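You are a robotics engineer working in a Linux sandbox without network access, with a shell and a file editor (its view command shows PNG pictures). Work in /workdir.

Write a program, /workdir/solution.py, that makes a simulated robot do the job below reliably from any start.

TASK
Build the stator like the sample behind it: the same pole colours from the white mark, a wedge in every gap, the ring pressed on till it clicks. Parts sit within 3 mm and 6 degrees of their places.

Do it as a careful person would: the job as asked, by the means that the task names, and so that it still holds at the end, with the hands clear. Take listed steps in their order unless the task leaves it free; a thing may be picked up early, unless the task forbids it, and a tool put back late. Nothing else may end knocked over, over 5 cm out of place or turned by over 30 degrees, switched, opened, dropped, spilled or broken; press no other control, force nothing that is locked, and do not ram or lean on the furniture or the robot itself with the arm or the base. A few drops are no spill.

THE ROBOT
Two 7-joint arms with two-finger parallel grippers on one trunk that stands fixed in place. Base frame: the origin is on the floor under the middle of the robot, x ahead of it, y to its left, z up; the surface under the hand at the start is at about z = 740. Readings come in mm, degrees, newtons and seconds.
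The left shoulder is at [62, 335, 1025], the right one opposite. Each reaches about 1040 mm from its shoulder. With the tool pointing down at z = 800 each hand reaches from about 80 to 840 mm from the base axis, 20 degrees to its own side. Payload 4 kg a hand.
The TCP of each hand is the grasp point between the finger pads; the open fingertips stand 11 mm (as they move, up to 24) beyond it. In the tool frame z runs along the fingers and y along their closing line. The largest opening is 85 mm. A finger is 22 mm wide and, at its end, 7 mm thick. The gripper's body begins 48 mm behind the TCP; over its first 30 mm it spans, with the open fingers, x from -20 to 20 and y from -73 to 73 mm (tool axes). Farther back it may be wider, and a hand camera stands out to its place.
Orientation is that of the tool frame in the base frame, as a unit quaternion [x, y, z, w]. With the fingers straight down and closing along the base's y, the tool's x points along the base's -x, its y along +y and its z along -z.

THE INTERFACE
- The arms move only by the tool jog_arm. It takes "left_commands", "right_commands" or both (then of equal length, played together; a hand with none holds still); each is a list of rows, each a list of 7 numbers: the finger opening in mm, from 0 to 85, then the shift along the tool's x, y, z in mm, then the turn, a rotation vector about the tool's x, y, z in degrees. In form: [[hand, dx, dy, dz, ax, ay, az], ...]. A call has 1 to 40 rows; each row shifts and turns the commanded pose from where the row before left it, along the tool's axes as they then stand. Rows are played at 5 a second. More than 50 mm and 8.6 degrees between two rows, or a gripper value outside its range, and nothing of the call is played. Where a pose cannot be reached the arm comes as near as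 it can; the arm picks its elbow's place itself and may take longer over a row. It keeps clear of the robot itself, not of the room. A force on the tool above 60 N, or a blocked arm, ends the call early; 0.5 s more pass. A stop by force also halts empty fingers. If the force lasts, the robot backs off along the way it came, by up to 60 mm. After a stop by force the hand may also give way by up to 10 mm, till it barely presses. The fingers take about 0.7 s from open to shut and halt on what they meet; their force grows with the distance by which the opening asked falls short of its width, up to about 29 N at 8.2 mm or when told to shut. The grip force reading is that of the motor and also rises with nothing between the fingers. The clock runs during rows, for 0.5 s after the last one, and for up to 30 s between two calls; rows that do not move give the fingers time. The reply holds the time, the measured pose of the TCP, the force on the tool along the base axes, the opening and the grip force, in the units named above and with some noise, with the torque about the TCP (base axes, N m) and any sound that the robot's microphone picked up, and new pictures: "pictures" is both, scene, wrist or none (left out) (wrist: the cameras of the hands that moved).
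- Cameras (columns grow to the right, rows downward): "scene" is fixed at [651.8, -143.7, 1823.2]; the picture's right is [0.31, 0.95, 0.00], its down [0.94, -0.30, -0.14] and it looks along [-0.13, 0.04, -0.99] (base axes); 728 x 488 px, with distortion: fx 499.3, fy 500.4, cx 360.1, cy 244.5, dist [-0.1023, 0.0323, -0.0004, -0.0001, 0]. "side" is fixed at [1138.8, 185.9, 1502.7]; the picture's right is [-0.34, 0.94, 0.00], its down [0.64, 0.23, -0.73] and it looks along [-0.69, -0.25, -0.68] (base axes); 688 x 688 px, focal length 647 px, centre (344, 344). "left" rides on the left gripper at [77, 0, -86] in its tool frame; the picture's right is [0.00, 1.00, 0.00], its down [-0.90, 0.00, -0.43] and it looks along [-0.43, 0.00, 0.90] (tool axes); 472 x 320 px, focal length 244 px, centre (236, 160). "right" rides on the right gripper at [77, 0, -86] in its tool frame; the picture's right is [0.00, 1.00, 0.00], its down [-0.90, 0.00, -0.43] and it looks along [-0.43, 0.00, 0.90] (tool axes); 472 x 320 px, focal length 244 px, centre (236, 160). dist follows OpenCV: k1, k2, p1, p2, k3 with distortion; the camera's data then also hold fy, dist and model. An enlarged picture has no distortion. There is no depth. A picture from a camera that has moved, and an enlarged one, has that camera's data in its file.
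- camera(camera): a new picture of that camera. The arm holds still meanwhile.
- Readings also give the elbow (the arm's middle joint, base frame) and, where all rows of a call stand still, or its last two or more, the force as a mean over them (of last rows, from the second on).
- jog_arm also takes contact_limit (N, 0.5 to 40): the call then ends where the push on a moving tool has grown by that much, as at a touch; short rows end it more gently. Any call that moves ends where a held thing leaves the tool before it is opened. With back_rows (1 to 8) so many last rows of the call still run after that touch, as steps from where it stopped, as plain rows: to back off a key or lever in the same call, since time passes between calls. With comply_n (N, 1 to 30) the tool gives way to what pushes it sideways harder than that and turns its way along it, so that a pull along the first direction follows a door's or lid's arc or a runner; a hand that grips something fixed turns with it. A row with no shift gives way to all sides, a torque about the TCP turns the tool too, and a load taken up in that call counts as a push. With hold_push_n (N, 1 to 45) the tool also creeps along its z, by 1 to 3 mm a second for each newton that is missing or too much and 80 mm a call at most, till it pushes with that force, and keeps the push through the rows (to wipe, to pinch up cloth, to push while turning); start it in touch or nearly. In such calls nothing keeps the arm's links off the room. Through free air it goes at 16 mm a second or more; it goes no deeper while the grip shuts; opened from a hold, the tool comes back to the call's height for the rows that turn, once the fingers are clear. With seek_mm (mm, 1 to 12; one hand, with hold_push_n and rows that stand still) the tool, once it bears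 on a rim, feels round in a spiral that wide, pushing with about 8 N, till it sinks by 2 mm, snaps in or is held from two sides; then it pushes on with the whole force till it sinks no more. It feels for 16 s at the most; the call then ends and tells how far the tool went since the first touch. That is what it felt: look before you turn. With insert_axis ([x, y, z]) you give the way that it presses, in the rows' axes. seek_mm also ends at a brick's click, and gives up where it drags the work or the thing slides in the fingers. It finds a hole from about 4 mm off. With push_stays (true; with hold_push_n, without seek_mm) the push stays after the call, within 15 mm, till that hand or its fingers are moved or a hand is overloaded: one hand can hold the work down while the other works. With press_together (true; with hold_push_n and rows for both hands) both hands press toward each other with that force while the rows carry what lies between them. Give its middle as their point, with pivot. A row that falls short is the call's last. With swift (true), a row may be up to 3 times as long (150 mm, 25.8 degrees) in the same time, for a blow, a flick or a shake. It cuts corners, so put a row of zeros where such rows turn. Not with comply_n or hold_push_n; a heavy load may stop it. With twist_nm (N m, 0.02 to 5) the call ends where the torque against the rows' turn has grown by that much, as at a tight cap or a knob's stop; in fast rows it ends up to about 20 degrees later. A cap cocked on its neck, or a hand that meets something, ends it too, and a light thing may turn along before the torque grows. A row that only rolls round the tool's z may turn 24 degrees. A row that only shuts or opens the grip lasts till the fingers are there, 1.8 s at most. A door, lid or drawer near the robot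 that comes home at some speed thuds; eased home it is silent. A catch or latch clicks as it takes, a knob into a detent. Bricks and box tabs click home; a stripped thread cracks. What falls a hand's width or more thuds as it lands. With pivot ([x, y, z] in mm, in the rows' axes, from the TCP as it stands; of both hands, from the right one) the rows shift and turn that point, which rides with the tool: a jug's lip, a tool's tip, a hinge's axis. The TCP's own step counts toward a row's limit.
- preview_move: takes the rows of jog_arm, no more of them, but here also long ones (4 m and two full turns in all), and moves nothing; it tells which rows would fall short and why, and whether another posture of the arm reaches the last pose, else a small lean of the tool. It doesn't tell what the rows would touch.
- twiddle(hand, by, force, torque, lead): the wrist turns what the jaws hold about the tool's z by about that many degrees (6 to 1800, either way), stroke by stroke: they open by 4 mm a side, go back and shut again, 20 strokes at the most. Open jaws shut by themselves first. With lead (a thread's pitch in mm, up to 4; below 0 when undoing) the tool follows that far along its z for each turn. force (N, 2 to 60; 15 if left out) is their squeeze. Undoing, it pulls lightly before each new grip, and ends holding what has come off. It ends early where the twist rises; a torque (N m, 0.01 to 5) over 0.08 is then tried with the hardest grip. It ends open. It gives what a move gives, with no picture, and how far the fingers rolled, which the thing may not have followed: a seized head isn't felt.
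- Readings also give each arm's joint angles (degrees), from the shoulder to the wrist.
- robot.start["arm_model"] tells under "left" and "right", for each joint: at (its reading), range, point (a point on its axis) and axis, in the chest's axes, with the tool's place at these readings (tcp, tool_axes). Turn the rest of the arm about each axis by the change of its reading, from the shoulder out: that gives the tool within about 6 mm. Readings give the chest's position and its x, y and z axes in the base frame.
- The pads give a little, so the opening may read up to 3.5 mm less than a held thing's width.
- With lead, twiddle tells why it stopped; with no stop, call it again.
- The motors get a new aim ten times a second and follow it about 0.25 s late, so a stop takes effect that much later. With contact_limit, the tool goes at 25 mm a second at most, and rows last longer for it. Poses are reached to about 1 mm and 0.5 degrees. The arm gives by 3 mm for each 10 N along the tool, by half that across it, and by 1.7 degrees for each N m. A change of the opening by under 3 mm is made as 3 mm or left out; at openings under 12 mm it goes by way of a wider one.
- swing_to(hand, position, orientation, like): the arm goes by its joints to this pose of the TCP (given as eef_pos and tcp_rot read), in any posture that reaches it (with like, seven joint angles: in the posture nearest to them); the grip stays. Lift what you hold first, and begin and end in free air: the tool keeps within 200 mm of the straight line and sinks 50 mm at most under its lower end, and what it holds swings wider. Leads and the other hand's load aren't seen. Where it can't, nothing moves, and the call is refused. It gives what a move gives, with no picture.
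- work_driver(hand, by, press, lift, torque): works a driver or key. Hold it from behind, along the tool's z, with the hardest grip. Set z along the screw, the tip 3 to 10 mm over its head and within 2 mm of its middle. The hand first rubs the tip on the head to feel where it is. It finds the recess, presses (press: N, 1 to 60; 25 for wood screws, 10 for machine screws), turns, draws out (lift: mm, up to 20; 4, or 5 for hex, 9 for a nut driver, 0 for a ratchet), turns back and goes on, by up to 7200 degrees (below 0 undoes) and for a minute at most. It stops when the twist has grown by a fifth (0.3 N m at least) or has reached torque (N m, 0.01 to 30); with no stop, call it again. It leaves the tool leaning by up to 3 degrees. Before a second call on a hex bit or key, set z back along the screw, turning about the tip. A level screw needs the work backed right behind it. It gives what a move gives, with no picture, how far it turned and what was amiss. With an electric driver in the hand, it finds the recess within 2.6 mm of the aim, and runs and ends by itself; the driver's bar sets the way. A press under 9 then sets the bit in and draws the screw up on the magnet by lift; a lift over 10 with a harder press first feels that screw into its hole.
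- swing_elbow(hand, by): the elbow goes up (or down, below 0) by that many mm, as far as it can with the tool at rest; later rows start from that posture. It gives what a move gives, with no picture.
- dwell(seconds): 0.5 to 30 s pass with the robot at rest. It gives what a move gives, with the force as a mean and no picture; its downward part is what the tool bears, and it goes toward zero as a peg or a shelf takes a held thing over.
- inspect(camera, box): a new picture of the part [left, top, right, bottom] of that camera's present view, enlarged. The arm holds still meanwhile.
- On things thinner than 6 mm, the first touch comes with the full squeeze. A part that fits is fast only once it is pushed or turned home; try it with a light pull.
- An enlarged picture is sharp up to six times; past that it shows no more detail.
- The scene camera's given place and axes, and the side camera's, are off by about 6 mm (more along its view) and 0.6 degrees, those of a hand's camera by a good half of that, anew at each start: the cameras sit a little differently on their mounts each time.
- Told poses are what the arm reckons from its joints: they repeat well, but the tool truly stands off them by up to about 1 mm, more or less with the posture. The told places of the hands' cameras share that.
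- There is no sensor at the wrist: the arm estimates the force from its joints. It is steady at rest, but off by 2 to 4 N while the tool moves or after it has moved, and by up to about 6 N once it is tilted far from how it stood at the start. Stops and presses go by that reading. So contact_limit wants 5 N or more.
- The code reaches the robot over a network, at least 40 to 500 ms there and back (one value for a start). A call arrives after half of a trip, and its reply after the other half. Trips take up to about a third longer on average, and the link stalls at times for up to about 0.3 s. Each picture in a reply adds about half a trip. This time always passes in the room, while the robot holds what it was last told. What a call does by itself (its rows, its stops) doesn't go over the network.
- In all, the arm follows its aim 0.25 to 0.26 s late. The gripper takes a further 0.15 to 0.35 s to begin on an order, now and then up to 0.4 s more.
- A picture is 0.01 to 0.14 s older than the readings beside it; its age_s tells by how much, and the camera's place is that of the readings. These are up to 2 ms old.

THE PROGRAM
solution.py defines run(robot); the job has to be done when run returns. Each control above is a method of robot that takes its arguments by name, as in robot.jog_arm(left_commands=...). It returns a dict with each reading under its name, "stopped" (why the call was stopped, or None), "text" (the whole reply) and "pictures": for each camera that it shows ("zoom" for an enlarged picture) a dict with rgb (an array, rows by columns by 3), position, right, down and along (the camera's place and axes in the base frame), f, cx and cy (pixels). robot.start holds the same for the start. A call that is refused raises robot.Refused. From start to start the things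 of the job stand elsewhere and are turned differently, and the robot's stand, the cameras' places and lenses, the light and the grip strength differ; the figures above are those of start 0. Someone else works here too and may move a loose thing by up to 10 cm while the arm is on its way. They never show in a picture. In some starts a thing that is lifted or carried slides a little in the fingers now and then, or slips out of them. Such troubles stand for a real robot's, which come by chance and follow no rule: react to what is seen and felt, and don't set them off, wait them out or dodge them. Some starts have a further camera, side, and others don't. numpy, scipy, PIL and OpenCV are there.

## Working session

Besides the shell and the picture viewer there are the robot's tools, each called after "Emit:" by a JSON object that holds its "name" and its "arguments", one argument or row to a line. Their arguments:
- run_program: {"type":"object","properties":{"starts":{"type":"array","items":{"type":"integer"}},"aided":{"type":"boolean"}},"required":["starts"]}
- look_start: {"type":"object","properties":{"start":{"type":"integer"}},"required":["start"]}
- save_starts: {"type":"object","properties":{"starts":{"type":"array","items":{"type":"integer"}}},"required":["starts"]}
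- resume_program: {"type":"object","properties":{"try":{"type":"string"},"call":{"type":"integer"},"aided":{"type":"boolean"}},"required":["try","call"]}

Start 0 reads:
time_s: 0.0
left_eef_pos: [449.5, 94.7, 1104.2]
left_tcp_rot: [0.001, 1.0, 0.001, -0.001]
left_contact_force: [0.0, 0.0, 0.0]
left_moment: [0.0, 0.0, 0.0]
left_grip_width: 85.2
left_grip_force: 0.0
left_joint angles: [16.7, 21.3, -22.4, 71.1, 8.0, 89.2, 142.2]
left_elbow: [205.9, 291.9, 1418.0]
right_eef_pos: [463.5, -283.6, 1098.7]
right_tcp_rot: [0.001, 1.0, 0.001, 0.0]
right_contact_force: [0.0, 0.0, 0.0]
right_moment: [0.0, 0.0, 0.0]
right_grip_width: 85.2
right_grip_force: 0.1
right_joint angles: [-40.8, 33.7, -84.5, 80.6, 33.6, 94.7, 140.5]
right_elbow: [225.1, -487.0, 1379.0]
chest position: [-0.2, 0.0, 1024.8]
chest axes: [[1.0, 0.0, 0.0], [0.0, 1.0, 0.0], [0.0, 0.0, 1.0]]
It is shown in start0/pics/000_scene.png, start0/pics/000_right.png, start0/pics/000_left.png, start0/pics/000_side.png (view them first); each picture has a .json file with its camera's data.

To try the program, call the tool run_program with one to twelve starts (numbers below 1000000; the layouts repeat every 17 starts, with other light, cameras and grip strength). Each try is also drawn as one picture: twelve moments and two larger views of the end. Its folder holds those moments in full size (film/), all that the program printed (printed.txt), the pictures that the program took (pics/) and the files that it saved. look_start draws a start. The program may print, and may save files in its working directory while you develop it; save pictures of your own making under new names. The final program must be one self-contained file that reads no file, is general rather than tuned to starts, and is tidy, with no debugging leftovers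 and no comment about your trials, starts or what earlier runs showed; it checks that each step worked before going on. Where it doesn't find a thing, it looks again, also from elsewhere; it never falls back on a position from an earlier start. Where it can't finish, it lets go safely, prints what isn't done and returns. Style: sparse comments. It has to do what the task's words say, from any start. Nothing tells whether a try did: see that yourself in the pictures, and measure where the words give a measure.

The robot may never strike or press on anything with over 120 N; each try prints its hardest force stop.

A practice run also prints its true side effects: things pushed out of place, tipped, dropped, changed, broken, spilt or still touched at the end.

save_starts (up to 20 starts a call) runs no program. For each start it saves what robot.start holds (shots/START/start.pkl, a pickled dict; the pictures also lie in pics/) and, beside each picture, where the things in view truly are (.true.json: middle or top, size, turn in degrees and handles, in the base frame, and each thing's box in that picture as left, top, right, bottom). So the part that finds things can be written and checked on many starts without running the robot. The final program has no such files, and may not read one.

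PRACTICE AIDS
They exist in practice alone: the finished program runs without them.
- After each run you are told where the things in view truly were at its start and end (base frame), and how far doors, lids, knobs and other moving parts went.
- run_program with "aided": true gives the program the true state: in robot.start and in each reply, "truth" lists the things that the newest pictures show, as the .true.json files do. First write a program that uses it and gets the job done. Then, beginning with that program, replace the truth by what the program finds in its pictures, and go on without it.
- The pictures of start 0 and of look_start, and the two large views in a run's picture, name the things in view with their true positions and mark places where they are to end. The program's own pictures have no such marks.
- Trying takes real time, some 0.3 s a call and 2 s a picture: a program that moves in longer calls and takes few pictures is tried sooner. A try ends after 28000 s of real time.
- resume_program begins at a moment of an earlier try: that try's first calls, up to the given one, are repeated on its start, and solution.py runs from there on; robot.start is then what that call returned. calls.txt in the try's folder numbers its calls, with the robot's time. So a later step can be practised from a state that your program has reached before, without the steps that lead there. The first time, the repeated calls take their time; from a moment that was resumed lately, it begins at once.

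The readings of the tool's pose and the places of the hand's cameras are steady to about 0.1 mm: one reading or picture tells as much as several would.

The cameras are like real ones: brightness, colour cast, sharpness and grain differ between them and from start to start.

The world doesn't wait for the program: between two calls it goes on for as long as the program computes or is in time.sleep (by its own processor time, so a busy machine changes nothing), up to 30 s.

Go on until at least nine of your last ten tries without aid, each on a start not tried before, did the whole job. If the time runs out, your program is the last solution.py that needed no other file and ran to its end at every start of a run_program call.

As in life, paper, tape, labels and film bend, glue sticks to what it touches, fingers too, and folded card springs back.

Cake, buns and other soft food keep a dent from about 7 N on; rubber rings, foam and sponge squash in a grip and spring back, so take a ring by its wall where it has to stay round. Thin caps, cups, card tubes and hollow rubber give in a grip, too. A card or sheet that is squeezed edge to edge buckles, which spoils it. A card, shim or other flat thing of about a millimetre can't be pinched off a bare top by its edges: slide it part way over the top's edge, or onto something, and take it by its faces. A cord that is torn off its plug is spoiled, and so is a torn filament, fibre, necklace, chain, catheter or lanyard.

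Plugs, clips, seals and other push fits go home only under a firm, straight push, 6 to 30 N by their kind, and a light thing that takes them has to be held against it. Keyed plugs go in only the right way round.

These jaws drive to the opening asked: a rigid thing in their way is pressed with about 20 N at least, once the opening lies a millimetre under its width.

```bash
cd /workdir; ls -laR . | head -60; cat start0/pics/*.json
```

```text
.:
total 16
drwxr-xr-x  4 agent agent 4096 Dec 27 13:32 .
drwxr-xr-x 22 root  root  4096 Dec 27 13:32 ..
drwxr-xr-x  2 agent agent 4096 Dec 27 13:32 pics
drwxr-xr-x  3 agent agent 4096 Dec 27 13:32 start0

./pics:
total 8
drwxr-xr-x 2 agent agent 4096 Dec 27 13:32 .
drwxr-xr-x 4 agent agent 4096 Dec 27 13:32 ..

./start0:
total 12
drwxr-xr-x 3 agent agent 4096 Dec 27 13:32 .
drwxr-xr-x 4 agent agent 4096 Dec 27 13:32 ..
drwxr-xr-x 2 agent agent 4096 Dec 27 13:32 pics

./start0/pics:
total 1540
drwxr-xr-x 2 agent agent   4096 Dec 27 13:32 .
drwxr-xr-x 3 agent agent   4096 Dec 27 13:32 ..
-rw-r--r-- 1 agent agent    191 Jan  1  1970 000_left.json
-rw-r--r-- 1 agent agent 228211 Jan  1  1970 000_left.png
-rw-r--r-- 1 agent agent    191 Jan  1  1970 000_right.json
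-rw-r--r-- 1 agent agent 223714 Jan  1  1970 000_right.png
-rw-r--r-- 1 agent agent    275 Jan  1  1970 000_scene.json
-rw-r--r-- 1 agent agent 481676 Jan  1  1970 000_scene.png
-rw-r--r-- 1 agent agent    196 Jan  1  1970 000_side.json
-rw-r--r-- 1 agent agent 610361 Jan  1  1970 000_side.png
{"position": [374.3, 94.2, 1190.1], "right": [0.0008, 1.0, 0.0009], "down": [0.9034, -0.0011, 0.4286], "along": [0.4287, 0.0005, -0.9034], "f": 244.3, "cx": 236.0, "cy": 160.0, "age_s": 0.03}{"position": [387.4, -283.9, 1183.4], "right": [0.0004, 1.0, 0.0002], "down": [0.9027, -0.0004, 0.4302], "along": [0.4302, -0.0, -0.9027], "f": 244.3, "cx": 236.0, "cy": 160.0, "age_s": 0.02}{"position": [651.8, -143.7, 1823.2], "right": [0.3066, 0.9518, 0.0], "down": [0.9427, -0.3037, -0.1382], "along": [-0.1315, 0.0424, -0.9904], "f": 499.3, "cx": 360.1, "cy": 244.5, "fy": 500.4, "dist": [-0.1023, 0.0323, -0.0004, -0.0001, 0], "model": "radial", "age_s": 0.07}{"position": [1138.8, 185.9, 1502.7], "right": [-0.3434, 0.9392, 0.0], "down": [0.6405, 0.2342, -0.7314], "along": [-0.687, -0.2512, -0.6819], "f": 646.8, "cx": 344.0, "cy": 344.0, "age_s": 0.091}
```

View /workdir/start0/pics/000_scene.png

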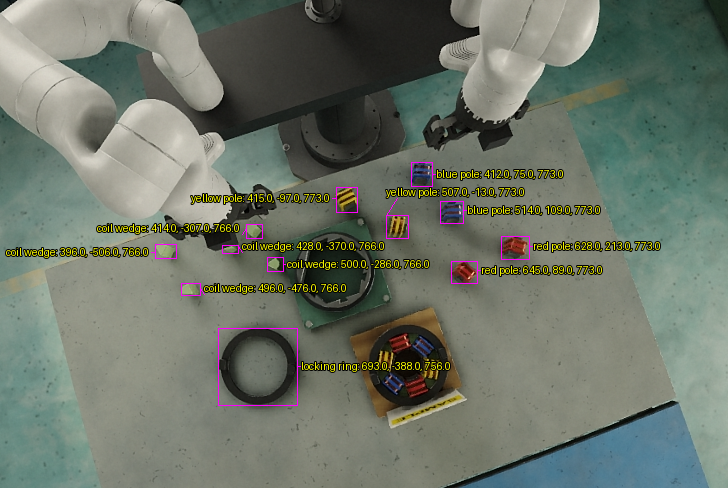

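View /workdir/start0/pics/000_side.png

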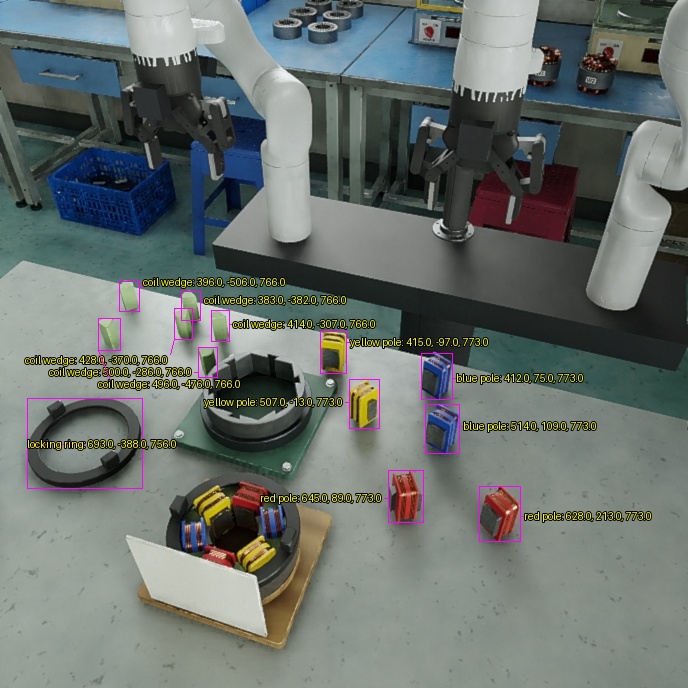

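View /workdir/start0/pics/000_left.png

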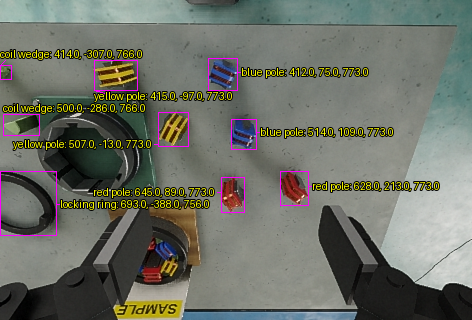

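View /workdir/start0/pics/000_right.png

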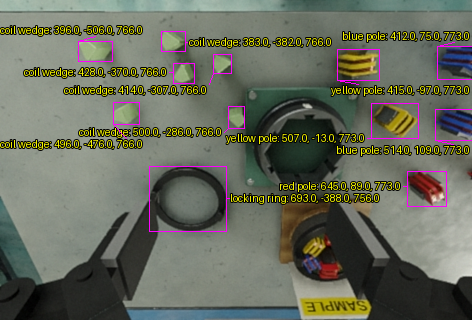

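Emit:
{"name": "save_starts", "arguments": {
  "starts": [0,1,2,3,4,5,6,7,8,9,10,11,12,13,14,15,16]
}}

```text
shots/0: start.pkl, pics/000_scene.true.json, pics/000_right.true.json, pics/000_left.true.json, pics/000_side.true.json
shots/1: start.pkl, pics/000_scene.true.json, pics/000_right.true.json, pics/000_left.true.json, pics/000_side.true.json
shots/2: start.pkl, pics/000_scene.true.json, pics/000_right.true.json, pics/000_left.true.json, pics/000_side.true.json
shots/3: start.pkl, pics/000_scene.true.json, pics/000_right.true.json, pics/000_left.true.json, pics/000_side.true.json
shots/4: start.pkl, pics/000_scene.true.json, pics/000_right.true.json, pics/000_left.true.json, pics/000_side.true.json
shots/5: start.pkl, pics/000_scene.true.json, pics/000_right.true.json, pics/000_left.true.json, pics/000_side.true.json
shots/6: start.pkl, pics/000_scene.true.json, pics/000_right.true.json, pics/000_left.true.json, pics/000_side.true.json
shots/7: start.pkl, pics/000_scene.true.json, pics/000_right.true.json, pics/000_left.true.json, pics/000_side.true.json
shots/8: start.pkl, pics/000_scene.true.json, pics/000_right.true.json, pics/000_left.true.json, pics/000_side.true.json
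shots/9: start.pkl, pics/000_scene.true.json, pics/000_right.true.json, pics/000_left.true.json, pics/000_side.true.json
shots/10: start.pkl, pics/000_scene.true.json, pics/000_right.true.json, pics/000_left.true.json, pics/000_side.true.json
shots/11: start.pkl, pics/000_scene.true.json, pics/000_right.true.json, pics/000_left.true.json, pics/000_side.true.json
shots/12: start.pkl, pics/000_scene.true.json, pics/000_right.true.json, pics/000_left.true.json, pics/000_side.true.json
shots/13: start.pkl, pics/000_scene.true.json, pics/000_right.true.json, pics/000_left.true.json, pics/000_side.true.json
shots/14: start.pkl, pics/000_scene.true.json, pics/000_right.true.json, pics/000_left.true.json, pics/000_side.true.json
shots/15: start.pkl, pics/000_scene.true.json, pics/000_right.true.json, pics/000_left.true.json, pics/000_side.true.json
shots/16: start.pkl, pics/000_scene.true.json, pics/000_right.true.json, pics/000_left.true.json, pics/000_side.true.json
```

```bash
cd /workdir; nproc; free -g; python3 -c "import cv2, scipy, numpy, sys; print(cv2.__version__, scipy.__version__, numpy.__version__, sys.version)"; pip list 2>/dev/null | head -50
```

```text
2
               total        used        free      shared  buff/cache   available
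Mem:               3           0           3           0           0           3
Swap:              0           0           0
4.12.0 1.16.1 2.3.5 3.13.15 (main, Aug  5 2026, 12:25:43) [GCC 15.3.0]
```

```bash
cd /workdir; ls shots/0 shots/0/pics; cat shots/0/pics/000_scene.true.json; echo; python3 -c "
import pickle
s=pickle.load(open('shots/0/start.pkl','rb'))
for k,v in s.items():
    if k!='pictures': print(k, repr(v)[:3000])
for k,v in s['pictures'].items(): print(k, {a:(b if a!='rgb' else b.shape) for a,b in v.items()})
"
```

```text
shots/0:
pics
start.pkl

shots/0/pics:
000_left.json
000_left.png
000_left.true.json
000_right.json
000_right.png
000_right.true.json
000_scene.json
000_scene.png
000_scene.true.json
000_side.json
000_side.png
000_side.true.json
{"time_s": 0.0, "things": [{"name": "red pole", "centre": [645.0, 89.0, 773.0], "size": [38.0, 37.0, 66.0], "yaw": -60.0, "tilt": 0, "foot_top_z": [740.0, 806.0], "box": [451, 261, 477, 283]}, {"name": "coil wedge", "centre": [383.0, -382.0, 766.0], "size": [26.0, 25.0, 52.0], "yaw": -93.0, "tilt": 0, "foot_top_z": [740.0, 792.0]}, {"name": "yellow pole", "centre": [415.0, -97.0, 773.0], "size": [38.0, 37.0, 66.0], "yaw": -172.0, "tilt": 0, "foot_top_z": [740.0, 806.0], "box": [336, 187, 357, 212]}, {"name": "coil wedge", "centre": [414.0, -307.0, 766.0], "size": [26.0, 25.0, 52.0], "yaw": -86.0, "tilt": 0, "foot_top_z": [740.0, 792.0], "box": [246, 224, 262, 238]}, {"name": "blue pole", "centre": [412.0, 75.0, 773.0], "size": [38.0, 37.0, 66.0], "yaw": 157.0, "tilt": 0, "foot_top_z": [740.0, 806.0], "box": [411, 162, 432, 186]}, {"name": "coil wedge", "centre": [396.0, -506.0, 766.0], "size": [26.0, 25.0, 52.0], "yaw": 164.0, "tilt": 0, "foot_top_z": [740.0, 792.0], "box": [155, 244, 176, 258]}, {"name": "red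 pole", "centre": [628.0, 213.0, 773.0], "size": [38.0, 37.0, 66.0], "yaw": 143.0, "tilt": 0, "foot_top_z": [740.0, 806.0], "box": [501, 236, 529, 259]}, {"name": "coil wedge", "centre": [428.0, -370.0, 766.0], "size": [26.0, 25.0, 52.0], "yaw": -9.0, "tilt": 0, "foot_top_z": [740.0, 792.0], "box": [222, 245, 238, 253]}, {"name": "yellow pole", "centre": [507.0, -13.0, 773.0], "size": [38.0, 37.0, 66.0], "yaw": 60.0, "tilt": 0, "foot_top_z": [740.0, 806.0], "box": [386, 215, 408, 238]}, {"name": "coil wedge", "centre": [500.0, -286.0, 766.0], "size": [26.0, 25.0, 52.0], "yaw": 76.0, "tilt": 0, "foot_top_z": [740.0, 792.0], "box": [267, 257, 283, 271]}, {"name": "blue pole", "centre": [514.0, 109.0, 773.0], "size": [38.0, 37.0, 66.0], "yaw": 163.0, "tilt": 0, "foot_top_z": [740.0, 806.0], "box": [440, 201, 463, 223]}, {"name": "coil wedge", "centre": [496.0, -476.0, 766.0], "size": [26.0, 25.0, 52.0], "yaw": -138.0, "tilt": 0, "foot_top_z": [740.0, 792.0], "box": [181, 283, 200, 295]}, {"name": "locking ring", "centre": [693.0, -388.0, 756.0], "size": [161.0, 161.0, 31.0], "yaw": -112.0, "tilt": 0, "foot_top_z": [740.0, 771.0], "box": [218, 328, 297, 405]}]}
stopped None
text 'time_s: 0.0\nleft_eef_pos: [449.5, 94.7, 1104.2]\nleft_tcp_rot: [0.001, 1.0, 0.001, -0.001]\nleft_contact_force: [0.0, 0.0, 0.0]\nleft_moment: [0.0, 0.0, 0.0]\nleft_grip_width: 85.2\nleft_grip_force: 0.0\nleft_joint angles: [16.7, 21.3, -22.4, 71.1, 8.0, 89.2, 142.2]\nleft_elbow: [205.9, 291.9, 1418.0]\nright_eef_pos: [463.5, -283.6, 1098.7]\nright_tcp_rot: [0.001, 1.0, 0.001, 0.0]\nright_contact_force: [0.0, 0.0, 0.0]\nright_moment: [0.0, 0.0, 0.0]\nright_grip_width: 85.2\nright_grip_force: 0.1\nright_joint angles: [-40.8, 33.7, -84.5, 80.6, 33.6, 94.7, 140.5]\nright_elbow: [225.1, -487.0, 1379.0]\nchest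 position: [-0.2, 0.0, 1024.8]\nchest axes: [[1.0, 0.0, 0.0], [0.0, 1.0, 0.0], [0.0, 0.0, 1.0]]'
time_s 0.0
left_eef_pos [449.5, 94.7, 1104.2]
left_tcp_rot [0.001, 1.0, 0.001, -0.001]
left_contact_force [0.0, 0.0, 0.0]
left_moment [0.0, 0.0, 0.0]
left_grip_width 85.2
left_grip_force 0.0
left_joint angles [16.7, 21.3, -22.4, 71.1, 8.0, 89.2, 142.2]
left_elbow [205.9, 291.9, 1418.0]
right_eef_pos [463.5, -283.6, 1098.7]
right_tcp_rot [0.001, 1.0, 0.001, 0.0]
right_contact_force [0.0, 0.0, 0.0]
right_moment [0.0, 0.0, 0.0]
right_grip_width 85.2
right_grip_force 0.1
right_joint angles [-40.8, 33.7, -84.5, 80.6, 33.6, 94.7, 140.5]
right_elbow [225.1, -487.0, 1379.0]
chest position [-0.2, 0.0, 1024.8]
chest axes [[1.0, 0.0, 0.0], [0.0, 1.0, 0.0], [0.0, 0.0, 1.0]]
arm_model {'left': {'at': [16.74, 21.28, -22.36, 71.11, 7.96, 89.2, 142.24], 'range': [[-175.0, 175.0], [-126.0, 126.0], [-175.0, 175.0], [2.0, 145.0], [-175.0, 175.0], [-117.0, 117.0], [-175.0, 175.0]], 'point': [[60.0, 330.0, -128.4], [61.6, 335.1, 0.0], [136.5, 319.3, 196.0], [205.8, 292.3, 392.9], [366.5, 159.4, 390.5], [450.0, 94.3, 388.8], [449.7, 94.4, 221.4]], 'axis': [[0.0, 0.0, -1.0], [0.2881, 0.9576, 0.0], [0.3476, -0.1046, 0.9318], [0.6058, 0.7836, -0.1381], [0.7897, -0.6133, -0.016], [0.6134, 0.7898, 0.0004], [-0.0013, 0.0015, -1.0]], 'slides': [False, False, False, False, False, False, False], 'tcp': [449.5, 94.7, 79.3], 'tool_axes': [[-1.0, 0.0014, 0.0013], [0.0014, 1.0, 0.0015], [-0.0013, 0.0015, -1.0]]}, 'right': {'at': [-40.75, 33.66, -84.49, 80.62, 33.59, 94.72, 140.47], 'range': [[-175.0, 175.0], [-126.0, 126.0], [-175.0, 175.0], [2.0, 145.0], [-175.0, 175.0], [-117.0, 117.0], [-175.0, 175.0]], 'point': [[60.0, -330.0, -128.4], [56.5, -334.1, 0.0], [140.7, -415.0, 175.1], [225.4, -487.2, 353.7], [382.1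, -351.3, 374.6], [463.5, -284.0, 383.4], [463.5, -283.7, 215.9]], 'axis': [[0.0, 0.0, 1.0], [0.6528, 0.7576, 0.0], [-0.4199, 0.3618, -0.8323], [-0.565, 0.6135, 0.5517], [-0.7692, -0.6335, -0.0832], [-0.6358, 0.7719, 0.0004], [-0.0004, -0.0009, 1.0]], 'slides': [False, False, False, False, False, False, False], 'tcp': [463.5, -283.6, 73.9], 'tool_axes': [[-1.0, 0.0009, -0.0004], [0.0009, 1.0, 0.0009], [0.0004, 0.0009, -1.0]]}}
scene {'position': array([ 651.8, -143.7, 1823.2]), 'right': array([0.3066, 0.9518, 0.    ]), 'down': array([ 0.9427, -0.3037, -0.1382]), 'along': array([-0.1315,  0.0424, -0.9904]), 'f': 499.3, 'cx': 360.1, 'cy': 244.5, 'fy': 500.4, 'dist': array([-1.023e-01,  3.230e-02, -4.000e-04, -1.000e-04,  0.000e+00]), 'model': 'radial', 'age_s': 0.07, 'rgb': (488, 728, 3)}
right {'position': array([ 387.4, -283.9, 1183.4]), 'right': array([4.e-04, 1.e+00, 2.e-04]), 'down': array([ 9.027e-01, -4.000e-04,  4.302e-01]), 'along': array([ 0.4302, -0.    , -0.9027]), 'f': 244.3, 'cx': 236.0, 'cy': 160.0, 'age_s': 0.02, 'rgb': (320, 472, 3)}
left {'position': array([ 374.3,   94.2, 1190.1]), 'right': array([8.e-04, 1.e+00, 9.e-04]), 'down': array([ 0.9034, -0.0011,  0.4286]), 'along': array([ 4.287e-01,  5.000e-04, -9.034e-01]), 'f': 244.3, 'cx': 236.0, 'cy': 160.0, 'age_s': 0.03, 'rgb': (320, 472, 3)}
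side {'position': array([1138.8,  185.9, 1502.7]), 'right': array([-0.3434,  0.9392,  0.    ]), 'down': array([ 0.6405,  0.2342, -0.7314]), 'along': array([-0.687 , -0.2512, -0.6819]), 'f': 646.8, 'cx': 344.0, 'cy': 344.0, 'age_s': 0.091, 'rgb': (688, 688, 3)}
```

```bash
cd /workdir; mkdir -p my; python3 -c "
import pickle, json, numpy as np, cv2
ims=[]
for i in range(17):
    s=pickle.load(open(f'shots/{i}/start.pkl','rb'))
    print(i, list(s['pictures']), s['left_eef_pos'], s['right_eef_pos'], s['chest position'], s['pictures']['scene']['position'], s['pictures']['scene']['rgb'].shape, s['pictures']['scene']['f'], s['pictures']['left']['rgb'].shape, s['pictures']['left']['f'])
    t=json.load(open(f'shots/{i}/pics/000_scene.true.json'))
    for th in sorted(t['things'],key=lambda a:a['name']): print('   ', th['name'], th['centre'], th['size'], th['yaw'], th['tilt'], {k:v for k,v in th.items() if k not in ('name','centre','size','yaw','tilt','box','foot_top_z')})
    im=s['pictures']['scene']['rgb']
    im=cv2.resize(im,(640,430)); cv2.putText(im,str(i),(10,30),0,1,(255,0,0),2)
    ims.append(im)
ims.append(ims[0]*0)
for k in range(3):
    m=np.vstack([np.hstack(ims[k*6+r*3:k*6+r*3+3]) for r in range(2)])
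    cv2.imwrite(f'my/m{k}.png',m[:,:,::-1])
"
```

```text
0 ['scene', 'right', 'left', 'side'] [449.5, 94.7, 1104.2] [463.5, -283.6, 1098.7] [-0.2, 0.0, 1024.8] [ 651.8 -143.7 1823.2] (488, 728, 3) 499.3 (320, 472, 3) 244.3
    blue pole [412.0, 75.0, 773.0] [38.0, 37.0, 66.0] 157.0 0 {}
    blue pole [514.0, 109.0, 773.0] [38.0, 37.0, 66.0] 163.0 0 {}
    coil wedge [383.0, -382.0, 766.0] [26.0, 25.0, 52.0] -93.0 0 {}
    coil wedge [414.0, -307.0, 766.0] [26.0, 25.0, 52.0] -86.0 0 {}
    coil wedge [396.0, -506.0, 766.0] [26.0, 25.0, 52.0] 164.0 0 {}
    coil wedge [428.0, -370.0, 766.0] [26.0, 25.0, 52.0] -9.0 0 {}
    coil wedge [500.0, -286.0, 766.0] [26.0, 25.0, 52.0] 76.0 0 {}
    coil wedge [496.0, -476.0, 766.0] [26.0, 25.0, 52.0] -138.0 0 {}
    locking ring [693.0, -388.0, 756.0] [161.0, 161.0, 31.0] -112.0 0 {}
    red pole [645.0, 89.0, 773.0] [38.0, 37.0, 66.0] -60.0 0 {}
    red pole [628.0, 213.0, 773.0] [38.0, 37.0, 66.0] 143.0 0 {}
    yellow pole [415.0, -97.0, 773.0] [38.0, 37.0, 66.0] -172.0 0 {}
    yellow pole [507.0, -13.0, 773.0] [38.0, 37.0, 66.0] 60.0 0 {}
1 ['scene', 'right', 'left', 'side'] [454.1, 73.1, 1098.6] [491.7, -463.2, 1068.0] [0.1, 0.0, 1024.7] [ 749.4 -289.5 1836.6] (488, 728, 3) 432.7 (320, 472, 3) 244.3
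    blue pole [489.0, 201.0, 773.0] [38.0, 37.0, 66.0] 156.0 0 {}
    blue pole [576.0, -23.0, 773.0] [38.0, 37.0, 66.0] 161.0 0 {}
    coil wedge [639.0, -301.0, 766.0] [26.0, 25.0, 52.0] 65.0 0 {}
    coil wedge [491.0, -334.0, 766.0] [26.0, 25.0, 52.0] -87.0 0 {}
    coil wedge [504.0, -433.0, 766.0] [26.0, 25.0, 52.0] -141.0 0 {}
    coil wedge [580.0, -314.0, 766.0] [26.0, 25.0, 52.0] 8.0 0 {}
    coil wedge [587.0, -401.0, 766.0] [26.0, 25.0, 52.0] 62.0 0 {}
    coil wedge [606.0, -500.0, 766.0] [26.0, 25.0, 52.0] -89.0 0 {}
    locking ring [741.0, -461.0, 756.0] [161.0, 161.0, 31.0] 177.0 0 {}
    red pole [784.0, 124.0, 773.0] [38.0, 37.0, 66.0] -62.0 0 {}
    red pole [629.0, 214.0, 773.0] [38.0, 37.0, 66.0] 97.0 0 {}
    yellow pole [715.0, -49.0, 773.0] [38.0, 37.0, 66.0] 40.0 0 {}
    yellow pole [781.0, -9.0, 773.0] [38.0, 37.0, 66.0] -95.0 0 {}
2 ['scene', 'right', 'left', 'side'] [522.2, 151.3, 1029.2] [468.4, -276.1, 1017.2] [0.0, 0.1, 1024.9] [ 521.2 -125.6 1824.4] (488, 728, 3) 441.0 (320, 472, 3) 244.3
    blue pole [407.0, 348.0, 773.0] [38.0, 37.0, 66.0] -156.0 0 {}
    blue pole [411.0, 261.0, 773.0] [38.0, 37.0, 66.0] -167.0 0 {}
    coil wedge [391.0, -169.0, 766.0] [26.0, 25.0, 52.0] 96.0 0 {}
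    coil wedge [395.0, -219.0, 766.0] [26.0, 25.0, 52.0] -49.0 0 {}
    coil wedge [409.0, -288.0, 766.0] [26.0, 25.0, 52.0] 156.0 0 {}
    coil wedge [462.0, -147.0, 766.0] [26.0, 25.0, 52.0] -21.0 0 {}
    coil wedge [476.0, -263.0, 766.0] [26.0, 25.0, 52.0] -101.0 0 {}
    coil wedge [542.0, -242.0, 766.0] [26.0, 25.0, 52.0] -142.0 0 {}
    locking ring [679.0, -287.0, 756.0] [161.0, 161.0, 31.0] -84.0 0 {}
    red pole [605.0, 231.0, 773.0] [38.0, 37.0, 66.0] -109.0 0 {}
    red pole [650.0, 361.0, 773.0] [38.0, 37.0, 66.0] 69.0 0 {}
    sample stator [837.0, 131.0, 815.0] [190.0, 180.0, 150.0] -122.0 0 {}
    yellow pole [413.0, 184.0, 773.0] [38.0, 37.0, 66.0] 44.0 0 {}
    yellow pole [634.0, 140.0, 773.0] [38.0, 37.0, 66.0] -71.0 0 {}
3 ['scene', 'right', 'left', 'side'] [446.1, 111.4, 1040.4] [420.9, -185.0, 1088.3] [-0.0, -0.0, 1024.7] [ 573.4  -66.8 1830.2] (488, 728, 3) 354.9 (320, 472, 3) 244.3
    blue pole [525.0, 300.0, 773.0] [38.0, 37.0, 66.0] -159.0 0 {}
    blue pole [484.0, 124.0, 773.0] [38.0, 37.0, 66.0] 155.0 0 {}
    coil wedge [546.0, -156.0, 766.0] [26.0, 25.0, 52.0] -103.0 0 {}
    coil wedge [632.0, -365.0, 766.0] [26.0, 25.0, 52.0] -34.0 0 {}
    coil wedge [636.0, -433.0, 766.0] [26.0, 25.0, 52.0] -146.0 0 {}
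    coil wedge [686.0, -192.0, 766.0] [26.0, 25.0, 52.0] -1.0 0 {}
    coil wedge [590.0, -206.0, 766.0] [26.0, 25.0, 52.0] 104.0 0 {}
    coil wedge [606.0, -307.0, 766.0] [26.0, 25.0, 52.0] -140.0 0 {}
    locking ring [840.0, -214.0, 756.0] [161.0, 161.0, 31.0] -78.0 0 {}
    red pole [691.0, 189.0, 773.0] [38.0, 37.0, 66.0] -62.0 0 {}
    red pole [710.0, 315.0, 773.0] [38.0, 37.0, 66.0] 65.0 0 {}
    yellow pole [573.0, 131.0, 773.0] [38.0, 37.0, 66.0] 29.0 0 {}
    yellow pole [700.0, 79.0, 773.0] [38.0, 37.0, 66.0] -174.0 0 {}
4 ['scene', 'right', 'left', 'side'] [431.7, 158.0, 1053.9] [447.2, -308.7, 1033.5] [-0.0, -0.0, 1024.8] [ 878.6 -192.6 1774.7] (488, 728, 3) 532.9 (320, 472, 3) 244.3
    blue pole [549.0, 243.0, 773.0] [38.0, 37.0, 66.0] 158.0 0 {}
    blue pole [583.0, 171.0, 773.0] [38.0, 37.0, 66.0] 176.0 0 {}
    coil wedge [497.0, -216.0, 766.0] [26.0, 25.0, 52.0] -71.0 0 {}
    coil wedge [482.0, -271.0, 766.0] [26.0, 25.0, 52.0] -68.0 0 {}
    coil wedge [490.0, -412.0, 766.0] [26.0, 25.0, 52.0] -85.0 0 {}
    coil wedge [537.0, -329.0, 766.0] [26.0, 25.0, 52.0] -1.0 0 {}
    coil wedge [536.0, -269.0, 766.0] [26.0, 25.0, 52.0] -121.0 0 {}
    coil wedge [555.0, -483.0, 766.0] [26.0, 25.0, 52.0] -108.0 0 {}
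    locking ring [733.0, -302.0, 756.0] [161.0, 161.0, 31.0] -61.0 0 {}
    red pole [741.0, 187.0, 773.0] [38.0, 37.0, 66.0] -98.0 0 {}
    red pole [716.0, 300.0, 773.0] [38.0, 37.0, 66.0] -3.0 0 {}
    yellow pole [502.0, 70.0, 773.0] [38.0, 37.0, 66.0] 7.0 0 {}
    yellow pole [731.0, 42.0, 773.0] [38.0, 37.0, 66.0] -65.0 0 {}
5 ['scene', 'right', 'left', 'side'] [442.6, 125.9, 1049.2] [433.3, -328.1, 1071.5] [-0.1, -0.1, 1024.9] [ 582.9 -249.2 1791.2] (488, 728, 3) 438.6 (320, 472, 3) 244.3
    blue pole [530.0, 240.0, 773.0] [38.0, 37.0, 66.0] -165.0 0 {}
    blue pole [596.0, 41.0, 773.0] [38.0, 37.0, 66.0] 169.0 0 {}
    coil wedge [583.0, -395.0, 766.0] [26.0, 25.0, 52.0] -51.0 0 {}
    coil wedge [480.0, -303.0, 766.0] [26.0, 25.0, 52.0] -74.0 0 {}
    coil wedge [441.0, -415.0, 766.0] [26.0, 25.0, 52.0] -160.0 0 {}
    coil wedge [455.0, -237.0, 766.0] [26.0, 25.0, 52.0] 17.0 0 {}
    coil wedge [527.0, -367.0, 766.0] [26.0, 25.0, 52.0] 69.0 0 {}
    coil wedge [637.0, -496.0, 766.0] [26.0, 25.0, 52.0] 23.0 0 {}
    locking ring [731.0, -294.0, 756.0] [161.0, 161.0, 31.0] -50.0 0 {}
    red pole [667.0, 176.0, 773.0] [38.0, 37.0, 66.0] -162.0 0 {}
    red pole [605.0, 155.0, 773.0] [38.0, 37.0, 66.0] 86.0 0 {}
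    yellow pole [518.0, 79.0, 773.0] [38.0, 37.0, 66.0] -9.0 0 {}
    yellow pole [671.0, 50.0, 773.0] [38.0, 37.0, 66.0] -108.0 0 {}
6 ['scene', 'right', 'left', 'side'] [440.0, 132.1, 1098.1] [399.8, -228.7, 1104.7] [0.2, -0.1, 1024.7] [ 739.2 -219.1 1801.8] (488, 728, 3) 539.3 (320, 472, 3) 244.3
    blue pole [420.0, 298.0, 773.0] [38.0, 37.0, 66.0] 178.0 0 {}
    blue pole [498.0, 151.0, 773.0] [38.0, 37.0, 66.0] 157.0 0 {}
    coil wedge [416.0, -137.0, 766.0] [26.0, 25.0, 52.0] -85.0 0 {}
    coil wedge [412.0, -232.0, 766.0] [26.0, 25.0, 52.0] -58.0 0 {}
    coil wedge [419.0, -393.0, 766.0] [26.0, 25.0, 52.0] -72.0 0 {}
    coil wedge [471.0, -252.0, 766.0] [26.0, 25.0, 52.0] -19.0 0 {}
    coil wedge [401.0, -282.0, 766.0] [26.0, 25.0, 52.0] 73.0 0 {}
    coil wedge [509.0, -318.0, 766.0] [26.0, 25.0, 52.0] -83.0 0 {}
    locking ring [650.0, -320.0, 756.0] [161.0, 161.0, 31.0] -87.0 0 {}
    red pole [583.0, 205.0, 773.0] [38.0, 37.0, 66.0] -121.0 0 {}
    red pole [519.0, 283.0, 773.0] [38.0, 37.0, 66.0] 28.0 0 {}
    yellow pole [389.0, 114.0, 773.0] [38.0, 37.0, 66.0] -175.0 0 {}
    yellow pole [598.0, 73.0, 773.0] [38.0, 37.0, 66.0] -124.0 0 {}
7 ['scene', 'right', 'left', 'side'] [519.5, 158.9, 1028.2] [485.2, -245.4, 1065.1] [0.0, -0.0, 1024.8] [ 687.9   16.9 1828.7] (488, 728, 3) 509.3 (320, 472, 3) 244.3
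    blue pole [556.0, 376.0, 773.0] [38.0, 37.0, 66.0] -167.0 0 {}
    blue pole [519.0, 256.0, 773.0] [38.0, 37.0, 66.0] 174.0 0 {}
    coil wedge [482.0, -185.0, 766.0] [26.0, 25.0, 52.0] -119.0 0 {}
    coil wedge [535.0, -228.0, 766.0] [26.0, 25.0, 52.0] -61.0 0 {}
    coil wedge [612.0, -413.0, 766.0] [26.0, 25.0, 52.0] -93.0 0 {}
    coil wedge [578.0, -136.0, 766.0] [26.0, 25.0, 52.0] -7.0 0 {}
    coil wedge [603.0, -272.0, 766.0] [26.0, 25.0, 52.0] 73.0 0 {}
    coil wedge [526.0, -348.0, 766.0] [26.0, 25.0, 52.0] -22.0 0 {}
    locking ring [748.0, -246.0, 756.0] [161.0, 161.0, 31.0] -105.0 0 {}
    red pole [690.0, 261.0, 773.0] [38.0, 37.0, 66.0] -84.0 0 {}
    red pole [650.0, 369.0, 773.0] [38.0, 37.0, 66.0] 59.0 0 {}
    sample stator [859.0, 112.0, 815.0] [190.0, 180.0, 150.0] -78.0 0 {}
    yellow pole [562.0, 126.0, 773.0] [38.0, 37.0, 66.0] 29.0 0 {}
    yellow pole [697.0, 157.0, 773.0] [38.0, 37.0, 66.0] -94.0 0 {}
8 ['scene', 'right', 'left', 'side'] [530.9, 117.5, 1017.4] [474.0, -266.0, 1020.4] [0.1, 0.1, 1024.9] [1008.3  -96.4 2081. ] (488, 728, 3) 596.6 (320, 472, 3) 244.3
    blue pole [494.0, 285.0, 773.0] [38.0, 37.0, 66.0] 92.0 0 {}
    blue pole [480.0, 165.0, 773.0] [38.0, 37.0, 66.0] -168.0 0 {}
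    coil wedge [477.0, -192.0, 766.0] [26.0, 25.0, 52.0] -77.0 0 {}
    coil wedge [397.0, -249.0, 766.0] [26.0, 25.0, 52.0] -71.0 0 {}
    coil wedge [437.0, -413.0, 766.0] [26.0, 25.0, 52.0] 173.0 0 {}
    coil wedge [561.0, -184.0, 766.0] [26.0, 25.0, 52.0] -12.0 0 {}
    coil wedge [529.0, -245.0, 766.0] [26.0, 25.0, 52.0] 62.0 0 {}
    coil wedge [523.0, -327.0, 766.0] [26.0, 25.0, 52.0] -101.0 0 {}
    locking ring [681.0, -339.0, 756.0] [161.0, 161.0, 31.0] -61.0 0 {}
    red pole [674.0, 134.0, 773.0] [38.0, 37.0, 66.0] 130.0 0 {}
    red pole [716.0, 280.0, 773.0] [38.0, 37.0, 66.0] 98.0 0 {}
    sample stator [820.0, -63.0, 815.0] [190.0, 180.0, 150.0] -120.0 0 {}
    yellow pole [392.0, 27.0, 773.0] [38.0, 37.0, 66.0] -4.0 0 {}
    yellow pole [570.0, 56.0, 773.0] [38.0, 37.0, 66.0] -73.0 0 {}
9 ['scene', 'right', 'left', 'side'] [443.2, 123.2, 1059.3] [406.5, -214.6, 1111.9] [-0.1, 0.1, 1024.7] [ 667.4   42.5 1892.1] (488, 728, 3) 445.9 (320, 472, 3) 244.3
    blue pole [444.0, 307.0, 773.0] [38.0, 37.0, 66.0] 166.0 0 {}
    blue pole [447.0, 89.0, 773.0] [38.0, 37.0, 66.0] -168.0 0 {}
    coil wedge [451.0, -185.0, 766.0] [26.0, 25.0, 52.0] -152.0 0 {}
    coil wedge [590.0, -283.0, 766.0] [26.0, 25.0, 52.0] -36.0 0 {}
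    coil wedge [473.0, -370.0, 766.0] [26.0, 25.0, 52.0] 164.0 0 {}
    coil wedge [505.0, -258.0, 766.0] [26.0, 25.0, 52.0] -38.0 0 {}
    coil wedge [604.0, -373.0, 766.0] [26.0, 25.0, 52.0] 89.0 0 {}
    coil wedge [615.0, -426.0, 766.0] [26.0, 25.0, 52.0] 41.0 0 {}
    locking ring [750.0, -281.0, 756.0] [161.0, 161.0, 31.0] -56.0 0 {}
    red pole [711.0, 107.0, 773.0] [38.0, 37.0, 66.0] -120.0 0 {}
    red pole [595.0, 331.0, 773.0] [38.0, 37.0, 66.0] 44.0 0 {}
    yellow pole [630.0, 182.0, 773.0] [38.0, 37.0, 66.0] 4.0 0 {}
    yellow pole [644.0, 119.0, 773.0] [38.0, 37.0, 66.0] -92.0 0 {}
10 ['scene', 'right', 'left', 'side'] [511.2, 184.2, 1009.6] [501.1, -208.6, 1022.5] [0.2, -0.0, 1024.7] [ 988.3 -149.9 2111.5] (488, 728, 3) 596.6 (320, 472, 3) 244.3
    blue pole [515.0, 269.0, 773.0] [38.0, 37.0, 66.0] -15.0 0 {}
    blue pole [649.0, 248.0, 773.0] [38.0, 37.0, 66.0] -176.0 0 {}
    coil wedge [538.0, -201.0, 766.0] [26.0, 25.0, 52.0] -114.0 0 {}
    coil wedge [491.0, -251.0, 766.0] [26.0, 25.0, 52.0] 86.0 0 {}
    coil wedge [603.0, -401.0, 766.0] [26.0, 25.0, 52.0] -153.0 0 {}
    coil wedge [575.0, -130.0, 766.0] [26.0, 25.0, 52.0] -18.0 0 {}
    coil wedge [586.0, -267.0, 766.0] [26.0, 25.0, 52.0] -68.0 0 {}
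    coil wedge [540.0, -341.0, 766.0] [26.0, 25.0, 52.0] 97.0 0 {}
    locking ring [753.0, -208.0, 756.0] [161.0, 161.0, 31.0] -59.0 0 {}
    red pole [781.0, 257.0, 773.0] [38.0, 37.0, 66.0] -24.0 0 {}
    red pole [647.0, 323.0, 773.0] [38.0, 37.0, 66.0] 59.0 0 {}
    yellow pole [509.0, 158.0, 773.0] [38.0, 37.0, 66.0] 37.0 0 {}
    yellow pole [666.0, 173.0, 773.0] [38.0, 37.0, 66.0] 162.0 0 {}
11 ['scene', 'right', 'left', 'side'] [431.3, 159.0, 1097.2] [450.4, -304.2, 1091.1] [0.0, 0.1, 1024.7] [ 679.4   55.8 1794.3] (488, 728, 3) 438.8 (320, 472, 3) 244.3
    blue pole [520.0, 227.0, 773.0] [38.0, 37.0, 66.0] 173.0 0 {}
    blue pole [624.0, 210.0, 773.0] [38.0, 37.0, 66.0] 42.0 0 {}
    coil wedge [493.0, -130.0, 766.0] [26.0, 25.0, 52.0] -83.0 0 {}
    coil wedge [539.0, -339.0, 766.0] [26.0, 25.0, 52.0] -25.0 0 {}
    coil wedge [516.0, -398.0, 766.0] [26.0, 25.0, 52.0] -151.0 0 {}
    coil wedge [508.0, -248.0, 766.0] [26.0, 25.0, 52.0] -10.0 0 {}
    coil wedge [563.0, -215.0, 766.0] [26.0, 25.0, 52.0] 100.0 0 {}
    coil wedge [716.0, -425.0, 766.0] [26.0, 25.0, 52.0] -97.0 0 {}
    locking ring [715.0, -289.0, 756.0] [161.0, 161.0, 31.0] -83.0 0 {}
    red pole [689.0, 185.0, 773.0] [38.0, 37.0, 66.0] -82.0 0 {}
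    red pole [714.0, 247.0, 773.0] [38.0, 37.0, 66.0] -18.0 0 {}
    yellow pole [546.0, 128.0, 773.0] [38.0, 37.0, 66.0] 31.0 0 {}
    yellow pole [744.0, 51.0, 773.0] [38.0, 37.0, 66.0] -115.0 0 {}
12 ['scene', 'right', 'left', 'side'] [516.2, 169.2, 1028.7] [478.8, -257.6, 1010.6] [-0.0, 0.1, 1024.9] [ 726.8  381.5 2060.8] (488, 728, 3) 587.9 (320, 472, 3) 244.3
    blue pole [410.0, 270.0, 773.0] [38.0, 37.0, 66.0] -146.0 0 {}
    blue pole [601.0, 272.0, 773.0] [38.0, 37.0, 66.0] 37.0 0 {}
    coil wedge [537.0, -159.0, 766.0] [26.0, 25.0, 52.0] -62.0 0 {}
    coil wedge [431.0, -267.0, 766.0] [26.0, 25.0, 52.0] -22.0 0 {}
    coil wedge [551.0, -300.0, 766.0] [26.0, 25.0, 52.0] 108.0 0 {}
    coil wedge [473.0, -166.0, 766.0] [26.0, 25.0, 52.0] -29.0 0 {}
    coil wedge [410.0, -194.0, 766.0] [26.0, 25.0, 52.0] 76.0 0 {}
    coil wedge [496.0, -318.0, 766.0] [26.0, 25.0, 52.0] -128.0 0 {}
    locking ring [699.0, -206.0, 756.0] [161.0, 161.0, 31.0] -69.0 0 {}
    red pole [671.0, 278.0, 773.0] [38.0, 37.0, 66.0] -69.0 0 {}
    red pole [517.0, 203.0, 773.0] [38.0, 37.0, 66.0] -12.0 0 {}
    sample stator [803.0, 32.0, 815.0] [190.0, 180.0, 150.0] -85.0 0 {}
    yellow pole [400.0, 177.0, 773.0] [38.0, 37.0, 66.0] 7.0 0 {}
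    yellow pole [624.0, 187.0, 773.0] [38.0, 37.0, 66.0] -81.0 0 {}
13 ['scene', 'right', 'left', 'side'] [505.7, 199.1, 1053.1] [422.4, -181.6, 1080.9] [0.1, -0.1, 1024.8] [ 633.    74.3 1810. ] (488, 728, 3) 439.8 (320, 472, 3) 244.3
    blue pole [622.0, 327.0, 773.0] [38.0, 37.0, 66.0] -68.0 0 {}
    blue pole [537.0, 126.0, 773.0] [38.0, 37.0, 66.0] -172.0 0 {}
    coil wedge [542.0, -183.0, 766.0] [26.0, 25.0, 52.0] -55.0 0 {}
    coil wedge [490.0, -216.0, 766.0] [26.0, 25.0, 52.0] -46.0 0 {}
    coil wedge [507.0, -313.0, 766.0] [26.0, 25.0, 52.0] -52.0 0 {}
    coil wedge [641.0, -212.0, 766.0] [26.0, 25.0, 52.0] 0.0 0 {}
    coil wedge [669.0, -314.0, 766.0] [26.0, 25.0, 52.0] 120.0 0 {}
    coil wedge [545.0, -256.0, 766.0] [26.0, 25.0, 52.0] -153.0 0 {}
    locking ring [798.0, -234.0, 756.0] [161.0, 161.0, 31.0] -78.0 0 {}
    red pole [740.0, 278.0, 773.0] [38.0, 37.0, 66.0] -76.0 0 {}
    red pole [806.0, 301.0, 773.0] [38.0, 37.0, 66.0] 115.0 0 {}
    yellow pole [611.0, 193.0, 773.0] [38.0, 37.0, 66.0] -4.0 0 {}
    yellow pole [699.0, 154.0, 773.0] [38.0, 37.0, 66.0] 113.0 0 {}
14 ['scene', 'right', 'left', 'side'] [439.5, 135.2, 1071.5] [510.1, -364.7, 1028.1] [0.1, 0.2, 1024.8] [1037.7 -102.9 2106. ] (488, 728, 3) 596.6 (320, 472, 3) 244.3
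    blue pole [500.0, 153.0, 773.0] [38.0, 37.0, 66.0] -162.0 0 {}
    blue pole [530.0, 63.0, 773.0] [38.0, 37.0, 66.0] -174.0 0 {}
    coil wedge [515.0, -314.0, 766.0] [26.0, 25.0, 52.0] -58.0 0 {}
    coil wedge [508.0, -393.0, 766.0] [26.0, 25.0, 52.0] -20.0 0 {}
    coil wedge [597.0, -500.0, 766.0] [26.0, 25.0, 52.0] 167.0 0 {}
    coil wedge [649.0, -322.0, 766.0] [26.0, 25.0, 52.0] -106.0 0 {}
    coil wedge [565.0, -351.0, 766.0] [26.0, 25.0, 52.0] 116.0 0 {}
    coil wedge [673.0, -407.0, 766.0] [26.0, 25.0, 52.0] 76.0 0 {}
    locking ring [849.0, -299.0, 756.0] [161.0, 161.0, 31.0] -44.0 0 {}
    red pole [712.0, 163.0, 773.0] [38.0, 37.0, 66.0] -51.0 0 {}
    red pole [666.0, 228.0, 773.0] [38.0, 37.0, 66.0] 102.0 0 {}
    yellow pole [499.0, -15.0, 773.0] [38.0, 37.0, 66.0] 24.0 0 {}
    yellow pole [602.0, 75.0, 773.0] [38.0, 37.0, 66.0] -55.0 0 {}
15 ['scene', 'right', 'left', 'side'] [439.0, 137.4, 1100.9] [481.0, -254.4, 1026.9] [0.1, -0.0, 1024.7] [ 844.1   34.9 1816.6] (488, 728, 3) 410.8 (320, 472, 3) 244.3
    blue pole [642.0, 187.0, 773.0] [38.0, 37.0, 66.0] 173.0 0 {}
    blue pole [526.0, 81.0, 773.0] [38.0, 37.0, 66.0] 136.0 0 {}
    coil wedge [529.0, -260.0, 766.0] [26.0, 25.0, 52.0] -85.0 0 {}
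    coil wedge [485.0, -332.0, 766.0] [26.0, 25.0, 52.0] -57.0 0 {}
    coil wedge [638.0, -312.0, 766.0] [26.0, 25.0, 52.0] -160.0 0 {}
    coil wedge [583.0, -273.0, 766.0] [26.0, 25.0, 52.0] -35.0 0 {}
    coil wedge [555.0, -214.0, 766.0] [26.0, 25.0, 52.0] 167.0 0 {}
    coil wedge [678.0, -396.0, 766.0] [26.0, 25.0, 52.0] -120.0 0 {}
    locking ring [858.0, -294.0, 756.0] [161.0, 161.0, 31.0] -50.0 0 {}
    red pole [710.0, 181.0, 773.0] [38.0, 37.0, 66.0] -101.0 0 {}
    red pole [633.0, 320.0, 773.0] [38.0, 37.0, 66.0] -131.0 0 {}
    yellow pole [605.0, 96.0, 773.0] [38.0, 37.0, 66.0] 41.0 0 {}
    yellow pole [742.0, 110.0, 773.0] [38.0, 37.0, 66.0] -97.0 0 {}
16 ['scene', 'right', 'left', 'side'] [473.0, 266.7, 1057.4] [502.9, -206.4, 1047.5] [-0.0, 0.0, 1024.8] [ 847.7 -133.3 1749.9] (488, 728, 3) 536.1 (320, 472, 3) 244.3
    blue pole [574.0, 315.0, 773.0] [38.0, 37.0, 66.0] -140.0 0 {}
    blue pole [489.0, 305.0, 773.0] [38.0, 37.0, 66.0] -168.0 0 {}
    coil wedge [443.0, -65.0, 766.0] [26.0, 25.0, 52.0] -122.0 0 {}
    coil wedge [417.0, -127.0, 766.0] [26.0, 25.0, 52.0] -39.0 0 {}
    coil wedge [414.0, -207.0, 766.0] [26.0, 25.0, 52.0] 84.0 0 {}
    coil wedge [582.0, -95.0, 766.0] [26.0, 25.0, 52.0] -16.0 0 {}
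    coil wedge [547.0, -252.0, 766.0] [26.0, 25.0, 52.0] 36.0 0 {}
    coil wedge [484.0, -205.0, 766.0] [26.0, 25.0, 52.0] -128.0 0 {}
    locking ring [681.0, -238.0, 756.0] [161.0, 161.0, 31.0] -166.0 0 {}
    red pole [692.0, 290.0, 773.0] [38.0, 37.0, 66.0] -58.0 0 {}
    red pole [718.0, 368.0, 773.0] [38.0, 37.0, 66.0] 100.0 0 {}
    yellow pole [493.0, 181.0, 773.0] [38.0, 37.0, 66.0] 31.0 0 {}
    yellow pole [611.0, 162.0, 773.0] [38.0, 37.0, 66.0] -105.0 0 {}
```

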